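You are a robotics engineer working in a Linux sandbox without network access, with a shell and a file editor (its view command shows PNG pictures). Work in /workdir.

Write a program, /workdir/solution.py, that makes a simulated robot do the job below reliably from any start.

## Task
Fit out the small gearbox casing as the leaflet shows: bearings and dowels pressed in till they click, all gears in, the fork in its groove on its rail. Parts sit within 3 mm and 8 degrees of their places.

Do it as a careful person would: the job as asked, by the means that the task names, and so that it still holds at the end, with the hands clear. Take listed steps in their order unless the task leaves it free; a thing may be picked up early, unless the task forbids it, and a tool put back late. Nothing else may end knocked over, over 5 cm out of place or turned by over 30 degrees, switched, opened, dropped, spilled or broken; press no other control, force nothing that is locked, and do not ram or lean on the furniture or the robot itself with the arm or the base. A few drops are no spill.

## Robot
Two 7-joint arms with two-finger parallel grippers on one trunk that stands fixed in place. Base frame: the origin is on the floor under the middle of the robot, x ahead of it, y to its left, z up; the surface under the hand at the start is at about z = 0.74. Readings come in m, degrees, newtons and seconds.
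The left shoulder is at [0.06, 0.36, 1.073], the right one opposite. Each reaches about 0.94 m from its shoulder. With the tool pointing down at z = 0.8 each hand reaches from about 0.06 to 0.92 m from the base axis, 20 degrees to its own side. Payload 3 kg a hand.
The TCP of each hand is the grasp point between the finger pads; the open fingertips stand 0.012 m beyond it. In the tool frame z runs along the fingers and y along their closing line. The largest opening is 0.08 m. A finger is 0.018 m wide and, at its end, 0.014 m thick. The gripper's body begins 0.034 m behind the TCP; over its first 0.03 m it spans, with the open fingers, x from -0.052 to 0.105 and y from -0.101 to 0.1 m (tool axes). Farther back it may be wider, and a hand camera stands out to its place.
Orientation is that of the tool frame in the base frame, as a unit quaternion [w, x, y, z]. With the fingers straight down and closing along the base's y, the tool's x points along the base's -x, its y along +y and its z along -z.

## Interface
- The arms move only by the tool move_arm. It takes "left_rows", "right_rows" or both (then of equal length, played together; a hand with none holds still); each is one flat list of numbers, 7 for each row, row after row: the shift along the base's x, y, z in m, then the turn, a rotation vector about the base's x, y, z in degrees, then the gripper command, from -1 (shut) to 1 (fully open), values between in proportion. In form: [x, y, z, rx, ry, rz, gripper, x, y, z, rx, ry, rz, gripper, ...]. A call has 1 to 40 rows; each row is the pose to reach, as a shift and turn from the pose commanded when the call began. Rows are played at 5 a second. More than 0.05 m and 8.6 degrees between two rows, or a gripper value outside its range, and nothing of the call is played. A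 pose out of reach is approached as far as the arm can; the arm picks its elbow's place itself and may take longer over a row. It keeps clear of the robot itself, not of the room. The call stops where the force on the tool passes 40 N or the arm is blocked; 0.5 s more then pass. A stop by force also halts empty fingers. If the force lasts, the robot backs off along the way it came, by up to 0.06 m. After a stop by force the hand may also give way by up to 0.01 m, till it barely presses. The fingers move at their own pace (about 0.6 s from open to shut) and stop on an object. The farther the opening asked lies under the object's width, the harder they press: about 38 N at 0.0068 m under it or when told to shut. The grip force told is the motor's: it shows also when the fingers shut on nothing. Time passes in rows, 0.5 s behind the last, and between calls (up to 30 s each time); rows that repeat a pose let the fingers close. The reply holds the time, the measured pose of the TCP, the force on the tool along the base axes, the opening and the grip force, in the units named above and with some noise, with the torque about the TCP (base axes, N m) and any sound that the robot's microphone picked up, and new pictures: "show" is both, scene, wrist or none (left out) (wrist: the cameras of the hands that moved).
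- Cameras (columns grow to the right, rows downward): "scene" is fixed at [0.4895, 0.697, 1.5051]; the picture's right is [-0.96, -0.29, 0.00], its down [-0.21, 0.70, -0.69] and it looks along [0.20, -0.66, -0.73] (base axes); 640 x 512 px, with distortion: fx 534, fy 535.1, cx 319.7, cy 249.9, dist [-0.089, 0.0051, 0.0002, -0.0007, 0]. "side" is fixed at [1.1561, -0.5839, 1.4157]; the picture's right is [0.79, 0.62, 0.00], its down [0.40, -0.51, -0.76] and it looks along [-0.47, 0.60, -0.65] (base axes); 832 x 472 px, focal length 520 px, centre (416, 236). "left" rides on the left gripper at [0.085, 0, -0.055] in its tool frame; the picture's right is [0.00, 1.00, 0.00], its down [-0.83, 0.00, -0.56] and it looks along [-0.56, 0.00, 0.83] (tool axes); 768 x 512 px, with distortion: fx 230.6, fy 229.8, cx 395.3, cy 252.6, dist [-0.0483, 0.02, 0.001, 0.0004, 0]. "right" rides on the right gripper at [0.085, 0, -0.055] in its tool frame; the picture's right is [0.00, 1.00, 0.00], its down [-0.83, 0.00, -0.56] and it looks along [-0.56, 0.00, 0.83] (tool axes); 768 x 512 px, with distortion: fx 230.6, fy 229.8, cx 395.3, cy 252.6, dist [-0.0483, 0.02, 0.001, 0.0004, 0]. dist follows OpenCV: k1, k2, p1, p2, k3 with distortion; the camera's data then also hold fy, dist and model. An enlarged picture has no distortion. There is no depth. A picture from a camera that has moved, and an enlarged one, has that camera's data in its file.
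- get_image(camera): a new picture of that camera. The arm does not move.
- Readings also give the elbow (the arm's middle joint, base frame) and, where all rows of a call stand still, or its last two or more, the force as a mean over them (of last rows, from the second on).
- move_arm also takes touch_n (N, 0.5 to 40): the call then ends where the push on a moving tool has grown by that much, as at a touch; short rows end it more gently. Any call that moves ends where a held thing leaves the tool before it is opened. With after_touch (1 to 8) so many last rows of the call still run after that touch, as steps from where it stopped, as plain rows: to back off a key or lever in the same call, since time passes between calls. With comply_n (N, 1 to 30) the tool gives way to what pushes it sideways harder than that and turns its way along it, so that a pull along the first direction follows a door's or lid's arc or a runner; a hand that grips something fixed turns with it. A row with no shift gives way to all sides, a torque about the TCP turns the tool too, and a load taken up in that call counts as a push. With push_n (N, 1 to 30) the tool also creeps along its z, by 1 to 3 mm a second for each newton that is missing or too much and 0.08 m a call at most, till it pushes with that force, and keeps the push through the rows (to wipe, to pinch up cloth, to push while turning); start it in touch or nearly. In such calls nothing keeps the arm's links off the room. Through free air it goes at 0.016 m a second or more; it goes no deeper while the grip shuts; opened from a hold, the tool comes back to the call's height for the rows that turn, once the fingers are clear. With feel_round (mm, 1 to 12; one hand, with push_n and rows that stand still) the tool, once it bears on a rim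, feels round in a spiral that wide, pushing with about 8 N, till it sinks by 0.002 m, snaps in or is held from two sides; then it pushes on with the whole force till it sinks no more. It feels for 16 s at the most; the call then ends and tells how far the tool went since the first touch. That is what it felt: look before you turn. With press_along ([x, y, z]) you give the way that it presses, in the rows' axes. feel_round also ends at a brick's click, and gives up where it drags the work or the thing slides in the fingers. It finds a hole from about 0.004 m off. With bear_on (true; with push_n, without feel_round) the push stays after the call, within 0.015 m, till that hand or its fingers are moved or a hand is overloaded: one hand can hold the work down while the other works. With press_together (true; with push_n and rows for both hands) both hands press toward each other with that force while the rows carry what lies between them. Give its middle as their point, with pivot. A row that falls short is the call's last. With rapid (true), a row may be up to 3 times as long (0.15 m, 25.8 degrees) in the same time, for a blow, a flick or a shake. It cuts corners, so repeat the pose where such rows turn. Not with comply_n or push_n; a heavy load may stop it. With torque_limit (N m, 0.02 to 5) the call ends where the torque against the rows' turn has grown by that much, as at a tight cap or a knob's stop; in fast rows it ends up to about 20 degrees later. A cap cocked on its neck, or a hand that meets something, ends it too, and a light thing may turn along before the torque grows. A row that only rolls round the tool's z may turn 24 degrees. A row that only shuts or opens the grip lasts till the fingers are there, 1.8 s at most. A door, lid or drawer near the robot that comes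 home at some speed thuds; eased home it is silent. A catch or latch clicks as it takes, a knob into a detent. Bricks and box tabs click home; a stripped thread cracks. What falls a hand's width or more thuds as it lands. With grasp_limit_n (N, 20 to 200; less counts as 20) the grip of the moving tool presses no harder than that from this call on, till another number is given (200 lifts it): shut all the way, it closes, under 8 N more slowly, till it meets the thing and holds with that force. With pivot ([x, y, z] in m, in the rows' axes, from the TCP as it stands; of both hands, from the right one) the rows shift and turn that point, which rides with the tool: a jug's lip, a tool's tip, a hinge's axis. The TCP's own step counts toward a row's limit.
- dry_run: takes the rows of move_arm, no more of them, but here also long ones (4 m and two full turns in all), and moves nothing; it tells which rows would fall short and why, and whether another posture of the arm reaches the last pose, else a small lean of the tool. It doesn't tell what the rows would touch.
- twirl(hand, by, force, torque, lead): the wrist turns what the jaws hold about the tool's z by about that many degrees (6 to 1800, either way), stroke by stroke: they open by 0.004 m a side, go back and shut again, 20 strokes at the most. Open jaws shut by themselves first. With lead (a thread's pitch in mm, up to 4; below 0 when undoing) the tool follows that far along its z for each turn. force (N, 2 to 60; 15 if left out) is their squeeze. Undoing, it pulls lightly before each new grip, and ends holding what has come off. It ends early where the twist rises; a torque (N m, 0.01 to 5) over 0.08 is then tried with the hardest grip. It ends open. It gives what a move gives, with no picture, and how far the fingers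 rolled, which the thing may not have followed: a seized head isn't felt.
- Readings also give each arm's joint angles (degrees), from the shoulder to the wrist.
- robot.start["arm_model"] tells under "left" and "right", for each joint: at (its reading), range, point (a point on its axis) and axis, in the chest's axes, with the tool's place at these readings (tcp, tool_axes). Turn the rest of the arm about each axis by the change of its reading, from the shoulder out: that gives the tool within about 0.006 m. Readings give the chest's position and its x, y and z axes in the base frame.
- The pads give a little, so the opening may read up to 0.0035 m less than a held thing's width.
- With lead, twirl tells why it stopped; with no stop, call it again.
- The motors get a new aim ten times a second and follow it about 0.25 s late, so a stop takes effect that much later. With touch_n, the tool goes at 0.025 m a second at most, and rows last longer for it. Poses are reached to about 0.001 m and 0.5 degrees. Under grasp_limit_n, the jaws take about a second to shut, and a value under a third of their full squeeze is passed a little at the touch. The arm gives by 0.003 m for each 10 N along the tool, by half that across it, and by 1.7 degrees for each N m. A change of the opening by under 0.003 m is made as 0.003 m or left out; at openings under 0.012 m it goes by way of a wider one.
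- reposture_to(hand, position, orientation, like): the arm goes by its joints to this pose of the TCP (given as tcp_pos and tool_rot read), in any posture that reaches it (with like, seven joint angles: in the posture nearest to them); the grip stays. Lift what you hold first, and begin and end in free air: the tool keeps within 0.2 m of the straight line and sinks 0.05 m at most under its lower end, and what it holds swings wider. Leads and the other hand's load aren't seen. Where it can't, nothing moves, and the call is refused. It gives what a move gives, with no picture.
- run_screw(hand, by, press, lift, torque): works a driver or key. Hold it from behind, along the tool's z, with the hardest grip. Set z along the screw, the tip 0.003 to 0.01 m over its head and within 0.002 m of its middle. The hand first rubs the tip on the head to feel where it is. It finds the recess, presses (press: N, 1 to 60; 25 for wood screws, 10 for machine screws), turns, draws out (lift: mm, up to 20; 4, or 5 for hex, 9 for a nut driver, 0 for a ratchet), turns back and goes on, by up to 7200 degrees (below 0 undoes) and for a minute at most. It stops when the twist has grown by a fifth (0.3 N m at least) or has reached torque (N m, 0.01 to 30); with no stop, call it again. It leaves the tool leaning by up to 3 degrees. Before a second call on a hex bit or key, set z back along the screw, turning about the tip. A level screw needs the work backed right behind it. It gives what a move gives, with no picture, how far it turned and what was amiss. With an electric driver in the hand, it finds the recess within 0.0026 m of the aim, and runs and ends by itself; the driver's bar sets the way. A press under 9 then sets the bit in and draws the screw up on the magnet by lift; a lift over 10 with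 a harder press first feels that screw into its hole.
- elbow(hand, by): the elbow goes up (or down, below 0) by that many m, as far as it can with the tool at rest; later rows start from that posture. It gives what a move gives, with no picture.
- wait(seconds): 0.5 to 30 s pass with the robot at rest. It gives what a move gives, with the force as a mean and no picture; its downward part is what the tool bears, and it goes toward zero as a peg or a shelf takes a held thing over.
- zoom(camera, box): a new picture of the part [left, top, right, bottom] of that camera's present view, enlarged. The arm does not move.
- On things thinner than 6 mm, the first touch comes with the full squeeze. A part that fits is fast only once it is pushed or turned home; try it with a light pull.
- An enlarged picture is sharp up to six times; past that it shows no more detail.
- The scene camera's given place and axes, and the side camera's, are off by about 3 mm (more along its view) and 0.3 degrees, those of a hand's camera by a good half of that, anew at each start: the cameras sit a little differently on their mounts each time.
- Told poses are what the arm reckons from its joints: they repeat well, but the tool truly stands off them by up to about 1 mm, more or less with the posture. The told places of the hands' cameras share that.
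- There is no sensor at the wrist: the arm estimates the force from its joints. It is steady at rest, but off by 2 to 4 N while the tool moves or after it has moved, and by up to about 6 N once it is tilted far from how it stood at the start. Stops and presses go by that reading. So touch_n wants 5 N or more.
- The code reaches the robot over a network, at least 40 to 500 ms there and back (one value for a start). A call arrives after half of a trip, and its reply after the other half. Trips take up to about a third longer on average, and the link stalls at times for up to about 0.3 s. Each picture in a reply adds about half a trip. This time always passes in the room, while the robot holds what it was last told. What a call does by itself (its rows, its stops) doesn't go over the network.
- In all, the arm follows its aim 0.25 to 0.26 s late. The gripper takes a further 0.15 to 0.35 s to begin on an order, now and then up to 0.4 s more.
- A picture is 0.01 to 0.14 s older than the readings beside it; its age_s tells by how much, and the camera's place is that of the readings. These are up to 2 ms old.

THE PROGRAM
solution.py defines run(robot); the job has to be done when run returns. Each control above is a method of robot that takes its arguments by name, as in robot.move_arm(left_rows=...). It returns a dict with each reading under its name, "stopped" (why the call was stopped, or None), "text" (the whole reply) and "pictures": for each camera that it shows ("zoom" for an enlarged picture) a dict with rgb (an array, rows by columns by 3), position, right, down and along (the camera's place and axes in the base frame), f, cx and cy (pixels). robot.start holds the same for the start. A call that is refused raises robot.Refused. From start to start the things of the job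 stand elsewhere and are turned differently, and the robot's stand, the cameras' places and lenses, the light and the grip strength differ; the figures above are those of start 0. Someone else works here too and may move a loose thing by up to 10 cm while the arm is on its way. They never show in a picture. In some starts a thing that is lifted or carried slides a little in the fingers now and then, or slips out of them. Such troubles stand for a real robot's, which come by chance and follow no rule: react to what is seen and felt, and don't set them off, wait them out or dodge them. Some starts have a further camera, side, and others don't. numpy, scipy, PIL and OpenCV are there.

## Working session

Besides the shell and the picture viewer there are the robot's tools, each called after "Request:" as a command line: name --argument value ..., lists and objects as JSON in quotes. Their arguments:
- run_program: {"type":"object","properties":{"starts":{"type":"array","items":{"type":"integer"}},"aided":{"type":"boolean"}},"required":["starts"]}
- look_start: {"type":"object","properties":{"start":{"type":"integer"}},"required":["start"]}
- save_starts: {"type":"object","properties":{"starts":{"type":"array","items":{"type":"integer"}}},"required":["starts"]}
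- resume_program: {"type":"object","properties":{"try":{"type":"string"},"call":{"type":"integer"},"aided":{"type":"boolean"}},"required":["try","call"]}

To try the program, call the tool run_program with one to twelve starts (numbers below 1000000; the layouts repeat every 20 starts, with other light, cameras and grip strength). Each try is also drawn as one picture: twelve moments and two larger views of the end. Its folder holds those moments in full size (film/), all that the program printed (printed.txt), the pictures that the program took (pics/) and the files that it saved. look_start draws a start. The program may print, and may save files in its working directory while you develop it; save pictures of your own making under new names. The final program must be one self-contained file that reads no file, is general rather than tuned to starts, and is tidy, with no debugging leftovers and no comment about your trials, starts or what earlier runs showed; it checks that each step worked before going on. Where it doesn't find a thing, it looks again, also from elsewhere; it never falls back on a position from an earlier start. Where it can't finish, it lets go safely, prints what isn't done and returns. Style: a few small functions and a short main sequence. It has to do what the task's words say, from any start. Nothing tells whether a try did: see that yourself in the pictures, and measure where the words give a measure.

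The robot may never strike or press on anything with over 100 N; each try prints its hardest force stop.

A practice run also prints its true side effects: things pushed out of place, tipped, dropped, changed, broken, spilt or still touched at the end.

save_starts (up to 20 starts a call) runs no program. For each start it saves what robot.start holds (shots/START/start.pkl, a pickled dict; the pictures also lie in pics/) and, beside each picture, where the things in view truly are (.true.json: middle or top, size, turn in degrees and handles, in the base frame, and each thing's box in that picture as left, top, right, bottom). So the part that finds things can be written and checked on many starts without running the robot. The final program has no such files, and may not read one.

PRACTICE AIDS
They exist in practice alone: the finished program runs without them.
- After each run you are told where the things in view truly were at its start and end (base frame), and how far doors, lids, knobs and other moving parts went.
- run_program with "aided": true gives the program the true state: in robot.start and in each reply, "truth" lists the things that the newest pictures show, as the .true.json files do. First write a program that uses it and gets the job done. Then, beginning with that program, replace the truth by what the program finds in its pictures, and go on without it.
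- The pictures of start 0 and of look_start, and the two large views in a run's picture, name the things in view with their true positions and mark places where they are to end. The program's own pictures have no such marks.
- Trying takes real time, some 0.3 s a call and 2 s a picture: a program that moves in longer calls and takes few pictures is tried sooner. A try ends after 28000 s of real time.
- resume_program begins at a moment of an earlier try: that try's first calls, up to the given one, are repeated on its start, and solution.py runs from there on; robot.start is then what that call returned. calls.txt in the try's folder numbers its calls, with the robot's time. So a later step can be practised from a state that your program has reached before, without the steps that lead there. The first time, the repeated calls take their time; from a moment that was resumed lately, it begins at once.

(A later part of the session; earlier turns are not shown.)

```bash
cd /workdir; ls; wc -l src/*.py; cat src/a_vision.py src/b_models.py
```

```text
__pycache__
ba.py
ba2.py
build.py
ccal.py
dev.py
drops.py
ds.py
dv.py
e1.py
e2.py
e3.py
e4.py
e5.py
e6.py
ed.py
edge.py
fcal.py
fdiag.py
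feval.pkl
feval.py
fix.pkl
fset.py
hev.py
ikfit.py
ins.py
ins2.py
ins3.py
lg.py
lib0.py
m1.png
m2.png
mont.py
mount19.npy
mount19b.npy
o1.txt
p1.txt
p2.txt
pcal.py
pics
runs
shots
show.sh
sol_014.py
solution.py
src
src_v1
src_v2
src_v3
start0
t1.py
t2.py
t3.py
t4.py
t5.py
tab.py
tarm.py
tdet.py
tlay.py
tomo.py
tplan.py
x1.py
x2.py
  267 src/a_vision.py
  208 src/b_models.py
  185 src/c_detect.py
  220 src/d_arm.py
  158 src/e_plan.py
  241 src/f_bench.py
  349 src/g_work.py
   36 src/h_main.py
   70 src/z_debug.py
 1734 total
"""Fits out the small gearbox casing. Lengths are in mm and angles in degrees, in the base frame."""
import contextlib
import functools
import itertools
import re
from typing import NamedTuple

import cv2
import numpy as np
from scipy.spatial.transform import Rotation

UP = np.array([0.0, 0.0, 1.0])
CAMERA_AT = np.array([85.0, 0.0, -55.0])
CAMERA_AXES = np.array([[0, 1, 0], [-0.82693, 0, -0.56231], [-0.56231, 0, 0.82693]])


def unit(v):
    return v / np.maximum(np.linalg.norm(v, axis=-1, keepdims=True), 1e-9)


def turn(rotvec):
    return Rotation.from_rotvec(np.array(rotvec, float), degrees=True).as_matrix()


def apart(a, b):
    """The distance of two points, seen from above."""
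    return float(np.hypot(a[0] - b[0], a[1] - b[1]))


class Trouble(Exception):
    """A step has not worked out."""


class Pose:
    """A rigid placement; calling it maps local points to the outer frame."""

    def __init__(self, pos=(0, 0, 0), rot=np.eye(3)):
        self.pos, self.rot = np.array(pos, float), np.array(rot, float)

    def __call__(self, pts):
        return np.asarray(pts, float) @ self.rot.T + self.pos

    def __mul__(self, other):
        return Pose(self(other.pos), self.rot @ other.rot)

    def inv(self):
        return Pose(-self.pos @ self.rot, self.rot.T)

    def shifted(self, by):
        return Pose(self.pos + by, self.rot)

    def raised(self, by):
        return self.shifted(by * UP)

    def angle_to(self, other):
        return float(np.degrees(Rotation.from_matrix(self.rot.T @ other.rot).magnitude()))

    @property
    def yaw(self):
        return float(np.degrees(np.arctan2(self.rot[1, 0], self.rot[0, 0])))

    @property
    def axis(self):
        return self.rot[:, 2]

    @property
    def tilt(self):
        return float(np.degrees(np.arccos(np.clip(self.rot[2, 2], -1, 1))))


def circle(r, z, weight=1, dark=0, x=0, y=0):
    """Edge samples: rows of point, tangent, weight and dark side (1 inside, -1 outside, 0 either)."""
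    a = np.linspace(0, 2 * np.pi, int(np.clip(3 * r, 16, 64)), endpoint=False)
    c, s, one = np.cos(a), np.sin(a), np.ones_like(a)
    return np.c_[x + r * c, y + r * s, z * one, -s, c, 0 * a, weight * one, dark * one]


def line(a, b, weight=1, dark=0, step=2):
    a, b = np.array(a, float), np.array(b, float)
    n = max(1, round(np.linalg.norm(b - a) / step))
    return np.c_[a + np.outer((np.arange(n) + 0.5) / n, b - a), np.tile([*unit(b - a), weight, dark], (n, 1))]


def spaced(first, last, step):
    return np.linspace(first, last, 1 + int(np.ceil(abs(last - first) / step)))


def disc(radius, z, step, filled):
    return np.array([(r * np.cos(a), r * np.sin(a), z) for r in (spaced(0, radius, step) if filled else [radius])
                     for a in spaced(0, 2 * np.pi, step / max(r, 0.1))])


def placed(edges, pose):
    return np.c_[pose(edges[:, :3]), edges[:, 3:6] @ pose.rot.T, edges[:, 6:]]


def contrast(change, dark):
    """How much a change of log colour looks like an edge with that dark side."""
    r, g, b = change[..., 0], change[..., 1], change[..., 2]
    mean = (r + g + b) / 3
    return np.sqrt(mean ** 2 + (r - g) ** 2 + (b - g) ** 2) * (mean * dark >= 0)


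class View:
    """A picture without distortion and the camera that took it."""

    def __init__(self, picture, eye_fix=np.zeros(3)):
        self.rgb = np.ascontiguousarray(picture['rgb'])
        self.f, self.centre = picture['f'], np.array([picture['cx'], picture['cy']])
        self.axes = Rotation.from_matrix([picture[k] for k in ('right', 'down', 'along')]).as_matrix()
        rot = self.axes.T @ CAMERA_AXES
        self.tool = Pose(1000 * np.array(picture['position']) - rot @ CAMERA_AT, rot)
        self.eye = self.tool(CAMERA_AT + eye_fix)
        self.log = np.log(self.rgb.astype(np.float32) + 20)
        self.blurs = {}

    def project(self, pts):
        q = (pts - self.eye) @ self.axes.T
        return (self.centre + self.f * q[..., :2] / np.maximum(q[..., 2:], 1)).astype(np.float32)

    def scale(self, point):
        """Pixels for each mm at that point."""
        return self.f / max((point - self.eye) @ self.axes[2], 1)

    def shows(self, pts):
        uv = self.project(pts)
        return np.all((uv > 3) & (uv < np.array(self.rgb.shape[1::-1]) - 4), axis=-1)

    def ground_point(self, uv, z):
        ray = np.append((np.array(uv) - self.centre) / self.f, 1) @ self.axes
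        return self.eye + ray * (z - self.eye[2]) / min(ray[2], -1e-3)

    def blurred(self, sigma):
        level = max(0, round(2 * np.log2(sigma / 0.8)))
        if level not in self.blurs:
            self.blurs[level] = cv2.GaussianBlur(self.log, (0, 0), 0.8 * 2 ** (level / 2))
        return self.blurs[level]

    def colours(self):
        """How grey, red and bronze each pixel is, as against the wood around."""
        r, g, b = cv2.split(cv2.GaussianBlur(np.log(self.rgb.astype(np.float32) + 3), (0, 0), 1.2))
        warm = r - b - np.percentile((r - b)[::4, ::4], 70)
        red = np.clip((r - 2 * g + b - 0.3) / 0.3, 0, 1)
        dark = np.clip((np.median(g[::4, ::4]) - g - 0.6) / 0.3, 0, 0.5) * (1 - red)
        yellow = np.clip((g - b - np.median((g - b)[::4, ::4]) - 0.3) / 0.3, 0, 1) * (1 - red)
        return {'grey': np.maximum(np.clip((-warm - 0.13) / 0.15, 0, 1), dark), 'red': red,
                'bronze': np.maximum(yellow, np.clip((g - np.log(205)) / 0.1, 0, 1), dtype=np.float32)}

    def sample(self, image, pts):
        return cv2.remap(image, self.project(pts), None, cv2.INTER_LINEAR, borderMode=cv2.BORDER_REPLICATE)

    def lengths(self, edges):
        """What share of its length each edge sample shows."""
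        return np.linalg.norm(np.cross(edges[:, 3:6], unit(edges[:, :3] - self.eye)), axis=1)

    def find_edges(self, edges, reach):
        """For each edge sample: the way across it, how far off the picture's edge lies, and its clearness."""
        pts, tangents = edges[:, :3], edges[:, 3:6]
        across = unit(np.cross(pts - self.eye, tangents))
        scale = self.scale(pts.mean(0))
        step = max(reach / 5, 0.5 / scale)
        offsets = np.arange(-12, 13) * step
        blurred = self.blurred(0.8 * step * scale)
        rays = pts[:, None] + offsets[:, None] * across[:, None]
        profile = sum(self.sample(blurred, rays + k * tangents[:, None]) for k in (-0.4, 0, 0.4)) / 3
        slope = contrast(profile[:, 2:] - profile[:, :-2], edges[:, 7:])
        before, here, after = slope[:, :-2], slope[:, 1:-1], slope[:, 2:]
        clear = here / (here + 0.06) * (here >= before) * (here >= after)
        best = np.arange(len(pts)), (clear * np.exp(-0.5 * (offsets[2:-2] / (6 * step)) ** 2)).argmax(1)
        nudge = 0.5 * (before - after)[best] / np.minimum((before - 2 * here + after)[best], -1e-6)
        return across, offsets[2:-2][best[1]] + step * np.clip(nudge, -1, 1), clear[best]

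    def sweep(self, edges, reach):
        """The shift across the line of sight, within reach, that lays the edge samples best on the picture."""
        if len(edges) == 0:
            return np.zeros(3)
        middle = edges[:, :3].mean(0)
        step = max(reach / 10, 0.3)
        sight = unit(middle - self.eye)
        side = unit(np.cross(self.axes[1], sight))
        shifts = np.mgrid[-reach:reach + 0.01:step, -reach:reach + 0.01:step].reshape(2, -1).T
        shifts = shifts @ np.array([side, np.cross(sight, side)])
        across = step * 0.8 * unit(np.cross(edges[:, :3] - self.eye, edges[:, 3:6]))
        blurred = self.blurred(0.6 * step * self.scale(middle))
        pts = edges[:, :3] + shifts[:, None]
        slope = contrast(self.sample(blurred, pts + across) - self.sample(blurred, pts - across), edges[:, 7])
        return shifts[(slope / (slope + 0.25) @ edges[:, 6]).argmax()]

    def visible(self, shape, pose, screens=()):
        """The shape's edge samples that are in the picture and not behind one of the screens."""
        edges = placed(shape.outline(pose.inv()(self.eye)), pose)
        edges = edges[self.shows(edges[:, :3])]
        for screen, at in screens:
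            edges = edges[~screen.hides(at.inv()(edges[:, :3]), at.inv()(self.eye))]
        return edges


class Shape:
    """Upright cylinders (radius, foot, top, edge weight, x, y) with further edges drawn on them."""

    def __init__(self, solids, marks=(), dark=0):
        self.solids = np.array([(*s, 0, 0)[:6] for s in solids], float)
        self.dark = dark
        rims = [circle(r, z, w, 0, x, y) for r, *ends, w, x, y in self.solids if w for z in ends]
        self.edges = np.vstack([*rims, *marks])
        self.height = self.solids[:, 2].max()
        self.skin = np.vstack([circle(r, z, x=x, y=y)[:, :3] for r, foot, top, _, x, y in self.solids
                               for z in np.linspace(foot, top, 2 + int((top - foot) / 6))])

    def cloud(self, step):
        """Points all over the surface, about a step apart."""
        return np.vstack([(x, y, 0) + disc(r, z, step, filled=z in (foot, top)) for r, foot, top, _, x, y in self.solids
                          for z in spaced(foot, top, step)])

    def hides(self, pts, eye):
        r, foot, top, _, x, y = self.solids.T[:, :, None]
        dx, dy, dz = (eye - pts).T + 1e-9
        px, py = pts[:, 0] - x, pts[:, 1] - y
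        one, other = (foot + 0.1 - pts[:, 2]) / dz, (top - 0.1 - pts[:, 2]) / dz
        enter, leave = np.maximum(np.minimum(one, other), 0), np.minimum(np.maximum(one, other), 1)
        t = np.clip(-(px * dx + py * dy) / (dx * dx + dy * dy), enter, leave)
        return ((enter < leave) & (np.hypot(px + t * dx, py + t * dy) < r - 0.15)).any(0)

    def outline(self, eye):
        edges = [self.edges]
        for r, foot, top, weight, x, y in self.solids:
            away = np.hypot(eye[0] - x, eye[1] - y)
            if weight and away > r and top - foot > 3:
                for side in (-1, 1):
                    a = np.arctan2(eye[1] - y, eye[0] - x) + side * np.arccos(r / away)
                    at = x + r * np.cos(a), y + r * np.sin(a)
                    edges.append(line((*at, foot), (*at, top), weight, side * self.dark))
        edges = np.vstack(edges)
        return edges[~self.hides(edges[:, :3], eye)]


def fit(views, shape, pose, spread, frame=None, screens=(), reaches=(1.2, 0.7, 0.4, 0.3)):
    """Refines a pose on the pictures' edges; spread says how far it may be off along and about the frame's axes.

    Returns the pose and the share of the shape's edges that the pictures bear out.
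    """
    frame = frame or Pose(pose((0, 0, shape.height / 2)))
    now, x = pose, np.zeros(6)
    for reach in reaches:
        rows = []
        for view in views:
            edges = view.visible(shape, now, screens)
            if len(edges) > 5:
                across, off, clear = view.find_edges(edges, reach)
                lever = np.radians(np.cross(edges[:, :3] - frame.pos, across))
                slopes = np.c_[across @ frame.rot, lever @ frame.rot]
                blur = max(0.5 * reach, 0.7 / view.scale(frame.pos))
                rows.append(np.c_[slopes, off + slopes @ x, clear, edges[:, 6], blur / edges[:, 6]])
        if not rows:
            return pose, 0
        rows = np.vstack(rows)
        slopes, (off, clear, weight, slack) = rows[:, :6], rows[:, 6:].T
        for _ in range(5):
            agree = clear / (1 + ((off - slopes @ x) / slack) ** 2)
            weighted = slopes.T * agree / (2 * slack) ** 2
            x = np.linalg.solve(weighted @ slopes + np.diag(1 / np.square(spread)), weighted @ off)
        now = frame * Pose(x[:3], turn(x[3:])) * frame.inv() * pose
    return now, float(agree @ weight / weight.sum())


def by_quality(result):
    return result[1]


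class Fork(Shape):
    """The selector fork: a hub, and a two-pronged plate that points along x."""

    HALF = [(8.5, 6.2), (23.5, 11), (34.5, 20), (50, 20), (50, 15.5), (46.5, 13.3), (37, 13.3), (28.5, 6), (28.5, 0)]
    UNDER, OVER = 12.6, 17.6

    def __init__(self):
        plate = [(r, self.UNDER, self.OVER, 0, x, k * y) for r, x, y in
                 ((6, 14, 0), (7.5, 21, 0), (3, 29, 11), (3, 35, 15.5), (3, 41, 16.6), (3, 47, 17)) for k in (1, -1)]
        corners = self.HALF + [(x, -y) for x, y in self.HALF[-2::-1]]
        self.rim = np.vstack([line((*a, 0), (*b, 0)) for a, b in zip(corners, corners[1:])])
        super().__init__([(10.35, 0.85, 27.1, 1)] + plate,
                         [circle(6.2, 28.1), circle(5.3, 27, dark=1), placed(self.rim, Pose(self.OVER * UP))])

    def outline(self, eye):
        facing = (np.cross(UP, self.rim[:, 3:6]) * (eye - self.rim[:, :3])).sum(1) > 0
        under = placed(self.rim[facing], Pose(self.UNDER * UP))
        return np.vstack([super().outline(eye), under[~self.hides(under[:, :3], eye)]])


class Kind:
    """A kind of part.

    Its colour shows at the core's rings (radius, height, x). A good fit from afar reaches the usual quality. It can
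    rest at the tilts given, and at the odd ones after a fall. It is gripped with the TCP at that height on its axis, where it has that width.
    """

    def __init__(self, name, shape, colour, core, usual, tilts, odd_tilts, grip, width, fill=0.7, two_way=False):
        self.name, self.shape, self.colour, self.usual = name, shape, colour, usual
        self.tilts, self.odd_tilts = tilts, odd_tilts
        self.grip, self.width, self.fill, self.two_way = grip, width, fill, two_way
        self.core = np.vstack([circle(r, z, x=x)[::3, :3] for r, z, x in [(*c, 0)[:3] for c in core]])
        self.rim = shape.skin[np.hypot(*shape.skin[:, :2].T).argmax()]
        self.cloud = shape.cloud(1.5)
        self.size, self.flat = np.ptp(self.cloud, axis=0).max(), shape.height < width


BIG_BEARING = Kind(
    'red bearing',
    Shape([(19.96, 0.8, 11, 0.6)], [circle(16.5, 11.1), circle(12, 11.25), circle(8.5, 11.25), circle(19.2, 12, 0.6)]),
    'red', core=[(14.2, 11.2)], usual=0.62, tilts=(0, 22, 45), odd_tilts=(68, 90),
    grip=17.5, width=40, fill=0.4, two_way=True)
SMALL_BEARING = Kind(
    'small bearing',
    Shape([(15.95, 0.7, 9, 0.6)],
          [circle(13, 9.05, dark=1), circle(9, 9.25, dark=-1), circle(6, 9.25), circle(15.2, 10.05, 0.6)]),
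    'grey', core=[(11, 9.2)], usual=0.6, tilts=(0, 22, 45), odd_tilts=(68, 90),
    grip=16.5, width=32, fill=0.4, two_way=True)
MAGNET = Kind(
    'ring magnet', Shape([(10.93, 0.8, 9.25, 1)], [circle(4.4, 9.25)], dark=1),
    'grey', core=[(8, 10)], usual=0.64, tilts=(0, 30), odd_tilts=(60, 90), grip=14.5, width=22, two_way=True)
REVERSE_GEAR = Kind(
    'reverse gear', Shape([(17, 0, 12, 0.3)], [circle(13, 12, dark=-1), circle(7.9, 12, dark=1), circle(5.3, 12)]),
    'grey', core=[(6.6, 12), (15, 12)], usual=0.68, tilts=(0, 22, 45), odd_tilts=(68, 90),
    grip=14.5, width=33.5, fill=0.4, two_way=True)
WHEEL = Kind(
    'final drive wheel',
    Shape([(8.1, 0, 19, 1), (11.5, 19, 22.5, 1), (39.3, 23.8, 37.9, 0.3), (12.95, 38.6, 47.2, 1),
           (9.03, 48.5, 70.5, 0.7)], [circle(8.15, 72, 0.7)]),
    'grey', core=[(20, 37), (34, 37)], usual=0.53, tilts=(0, 18, 38), odd_tilts=(9, 28, 55, 72, 90, 112, 134), grip=66, width=18)
LAYSHAFT = Kind(
    'layshaft',
    Shape([(5.6, 0, 19, 1), (7.5, 19, 22, 0), (13, 22.5, 39, 0.3), (29.3, 42.5, 53.1, 0.3), (6.97, 53.8, 74.4, 1)],
          [circle(6.15, 75.7)]),
    'grey', core=[(13, 52), (24, 52)], usual=0.51, tilts=(0, 20, 60), odd_tilts=(10, 33, 47, 75, 90, 114, 138), grip=70, width=14)
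DRIVE_SHAFT = Kind(
    'drive shaft',
    Shape([(5.6, 0, 19, 1), (8.5, 19, 39, 1), (16.9, 39, 53.9, 0.3), (9, 54, 59, 0), (17.95, 59.5, 62.9, 1),
           (12.5, 63, 72, 0.5), (17.95, 71.9, 75.1, 1), (7.47, 76.5, 100.5, 0.7)], [circle(6.65, 101.8, 0.7)]),
    'grey', core=[(12, 74), (3, 62), (3, 90)], usual=0.44, tilts=(0, 86), odd_tilts=(15, 30, 45, 60, 73, 100),
    grip=93, width=15, fill=0.5)
FORK = Kind(
    'selector fork', Fork(),
    'bronze', core=[(7, 26), (5, 16, 20), (1, 16, 26)], usual=0.55, tilts=(0, 18, 34), odd_tilts=(-18, -36, 55),
    grip=24, width=21, fill=0.5)
RAIL = Kind(
    'selector rail', Shape([(5, 1, 88.9, 1)], [circle(3.9, 0), circle(3.9, 90.4)]),
    'grey', core=[(2, 89)], usual=0.5, tilts=(0, 90), odd_tilts=(15, 30, 45, 60, 75), grip=86, width=10, two_way=True)
DOWEL = Kind(
    'dowel', Shape([(4.9, 0.95, 21.05, 1)], [circle(3.9, 0), circle(3.9, 22)], dark=1),
    'grey', core=[(2, 6), (2, 16)], usual=0.55, tilts=(0, 90), odd_tilts=(30, 60), grip=18, width=10, two_way=True)

# The casing's frame lies on the table under the middle bearing seat, with y toward the big seat.
TABLE_Z = 740.0
BIG_SEAT, MIDDLE_SEAT, THIRD_SEAT = (0, 51.9), (0, -0.05), (0, -46.15)
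RAIL_BOSS, POST, PIN = (0, -88.2), (34.03, -46.2), (-42.95, -22.1)
NEAR_BOSS, FAR_BOSS, RIBS = (-55.95, -104.15), (62.15, 85.7), [(-48, -95), (52, 80)]
LUGS = [(-75.8, -17.8), (-64, 42.35), (-40.3, 97.55), (17.15, 110.4), (69.6, 8.3), (71.4, -52.3), (36, -102.05),
        (-17.4, -119.2), (-59.4, -74.75)]
WALL = [(-71, -25), (-66, 10), (-58, 55), (-45, 82), (-20, 100), (5, 105), (28, 96), (45, 75), (53, 45), (60, 0),
        (66, -35), (58, -62), (30, -98), (10, -116), (-8, -118), (-25, -104), (-56, -66), (-68, -45)]
RINGS = [(BIG_SEAT, 20.25), (MIDDLE_SEAT, 16.27), (THIRD_SEAT, 16.27)]
CASING = Shape(
    [(9.5, 12, 71.3, 0, *RAIL_BOSS), (8, 12, 60.4, 0, *POST), (4.8, 60, 78, 0, *POST), (3.6, 28, 40, 0, *PIN)]
    + [(9.5, 12, 55.2, 0, *at) for at in (NEAR_BOSS, FAR_BOSS)] + [(6.5, 12, 55.5, 0, *at) for at in LUGS]
    + [(6, 12, 52, 0, *at) for at in RIBS] + [(r + 4, 20, 36, 0, *at) for at, r in RINGS],
    [circle(r, z, weight, dark, *at) for places, z, outer, inner in (
        (LUGS, 55.65, 6.55, 3.1), ([NEAR_BOSS, FAR_BOSS], 55.3, 9.45, 5.33), ([RAIL_BOSS], 71.35, 9.5, 5.25))
     for at in places for r, weight, dark in ((outer, 0.7, 0), (inner, 1, 1))]
    + [circle(r + more, 36.2, weight, 0, *at) for at, r in RINGS for more, weight in ((0, 0.8), (4.05, 0.5))]
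    + [circle(4.05, 78.6, 1, 0, *POST), circle(2.9, 40.25, 1, 0, *PIN)])
# The table's x and y limits. Then the same, with the height of the top, for the board and what is fixed on it.
TABLE = (-238, 400, -550, 540)
FIXTURES = [(-165, 95, -325, 315, 12), (-135, 65, 135, 305, 33), (-140, -50, -295, -255, 20),
            (50.5, 59.5, -284.5, -275.5, 26)]
# The leaflet: its foot's x (likely, nearest), y limits, lean and height.
LEAFLET = (150, 110, -350, 220, 0.73, 265)


class Seat(NamedTuple):
    """A place for a part in the casing's frame.

    The part's foot enters at the mouth's height and comes to rest at the foot's. A press fit goes further in from there.
    """

    name: str
    kind: Kind
    at: tuple
    foot: float
    mouth: float
    press: float = 0

    @property
    def pose(self):
        return Pose((*self.at, self.foot), turn(90 * UP))

    @property
    def entry(self):
        return np.array([*self.at, self.mouth])


JOB = [Seat('red bearing', BIG_BEARING, BIG_SEAT, 28.7, 36.2, press=0.7),
       Seat('middle bearing', SMALL_BEARING, MIDDLE_SEAT, 30.7, 36.2, press=0.7),
       Seat('third bearing', SMALL_BEARING, THIRD_SEAT, 30.7, 36.2, press=0.7),
       Seat('ring magnet', MAGNET, PIN, 28, 40.2),
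       Seat('final drive wheel', WHEEL, BIG_SEAT, 21.5, 40),
       Seat('layshaft', LAYSHAFT, MIDDLE_SEAT, 21.5, 40),
       Seat('reverse gear', REVERSE_GEAR, POST, 60.6, 78.6),
       Seat('drive shaft', DRIVE_SHAFT, THIRD_SEAT, 21.5, 40),
       Seat('selector fork', FORK, RAIL_BOSS, 71.8, 79),
       Seat('selector rail', RAIL, RAIL_BOSS, 32, 100),
       Seat('far dowel', DOWEL, FAR_BOSS, 49.3, 55.3, press=3.3),
       Seat('near dowel', DOWEL, NEAR_BOSS, 49.3, 55.3, press=3.3)]
# The holes in the board's blocks, and the places where a part can be stood to take it anew.
HOLES = [Seat('wheel hole', WHEEL, (-90, 250), 13.5, 33), Seat('rail hole', RAIL, (-95, 160), 12, 33)]
HOLES += [Seat('shaft hole', kind, at, 13.5, 33) for kind in (LAYSHAFT, DRIVE_SHAFT) for at in ((15, 170), (25, 260))]
STANDS = HOLES + [Seat('near boss', DOWEL, NEAR_BOSS, 49.3, 55.3)]
HOLES += [Seat('dowel hole', DOWEL, (x, -275), 12, 20) for x in (-70, -120)]


def in_casing(pts, margin=0):
    """Which of these points of the casing's frame lie within its wall, seen from above."""
    corners = np.array(WALL, float)
    sides = unit(np.roll(corners, -1, 0) - corners)
    offsets = pts[..., None, :2] - corners
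    return (sides[:, 0] * offsets[..., 1] - sides[:, 1] * offsets[..., 0] < margin).all(-1)


def on_bench(point):
    """Whether a part could lie at that point of the casing's frame: over the table and not on the leaflet."""
    x, y, _ = point
    x0, x1, y0, y1 = TABLE
    return x0 < x < x1 and y0 < y < y1 and not (x > LEAFLET[0] + 20 and LEAFLET[2] < y < LEAFLET[3])


def ground(casing, pts):
    """The height of what is fixed under these points."""
    local = casing.inv()(pts)
    x, y = local[..., 0], local[..., 1]
    height = 20.0 * in_casing(local)
    for x0, x1, y0, y1, top in FIXTURES:
        height = np.maximum(height, top * ((x0 <= x) & (x <= x1) & (y0 <= y) & (y <= y1)))
    return casing.pos[2] + height


class Blocks:
    """The board and what is fixed on it, as a shape that hides what stands down in its holes."""

    @staticmethod
    def hides(pts, _):
        return pts[:, 2] < ground(Pose(), pts) - 3


def box_points(x0, x1, y1, z0, z1, step):
    """Points on the sides and the far end of a box in the tool frame that reaches from y = 0 to y1."""
    box = np.stack(np.meshgrid(spaced(x0, x1, step), spaced(0, y1, step), spaced(z0, z1, step)), -1).reshape(-1, 3)
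    return box[((box == (x0, y1, z1)) | (box == (x1, y1, z1))).any(1)]


@functools.cache
def hand_points(opening):
    """Points on the hand in the tool frame: tapering fingers, body, the box on it, camera, its bracket and wrist."""
    finger = box_points(-9, 9, 14.5, -34, 12, 3)
    finger[:, 1] = opening / 2 + finger[:, 1] * (1 + (12 - finger[:, 2]) / 55)
    half = np.vstack([finger, box_points(-23, 23, 101, -110, -34, 10), box_points(-52, -23, 35, -110, -42, 10),
                      box_points(60, 105, 25, -90, -47, 10), box_points(23, 60, 20, -110, -60, 10),
                      box_points(-48, 48, 40, -260, -80, 16)])
    return np.vstack([half, half * (1, -1, 1)])


@functools.cache
def hand_screen(opening):
    """The hand as a shape that hides things from its camera."""
    finger = [(4.5, -6, 11, x, out) for out in (4, 10.5) for x in (-5, 5)] + [(11, -22, -6, 0, 13), (11, -36, -22, 0, 17)]
    return Shape([(r, z0, z1, 0, x, k * (opening / 2 + out)) for k in (1, -1) for r, z0, z1, x, out in finger]
                 + [(24, -110, -34, 0, 0, y) for y in range(-80, 81, 20)], [circle(1, 0)])
```

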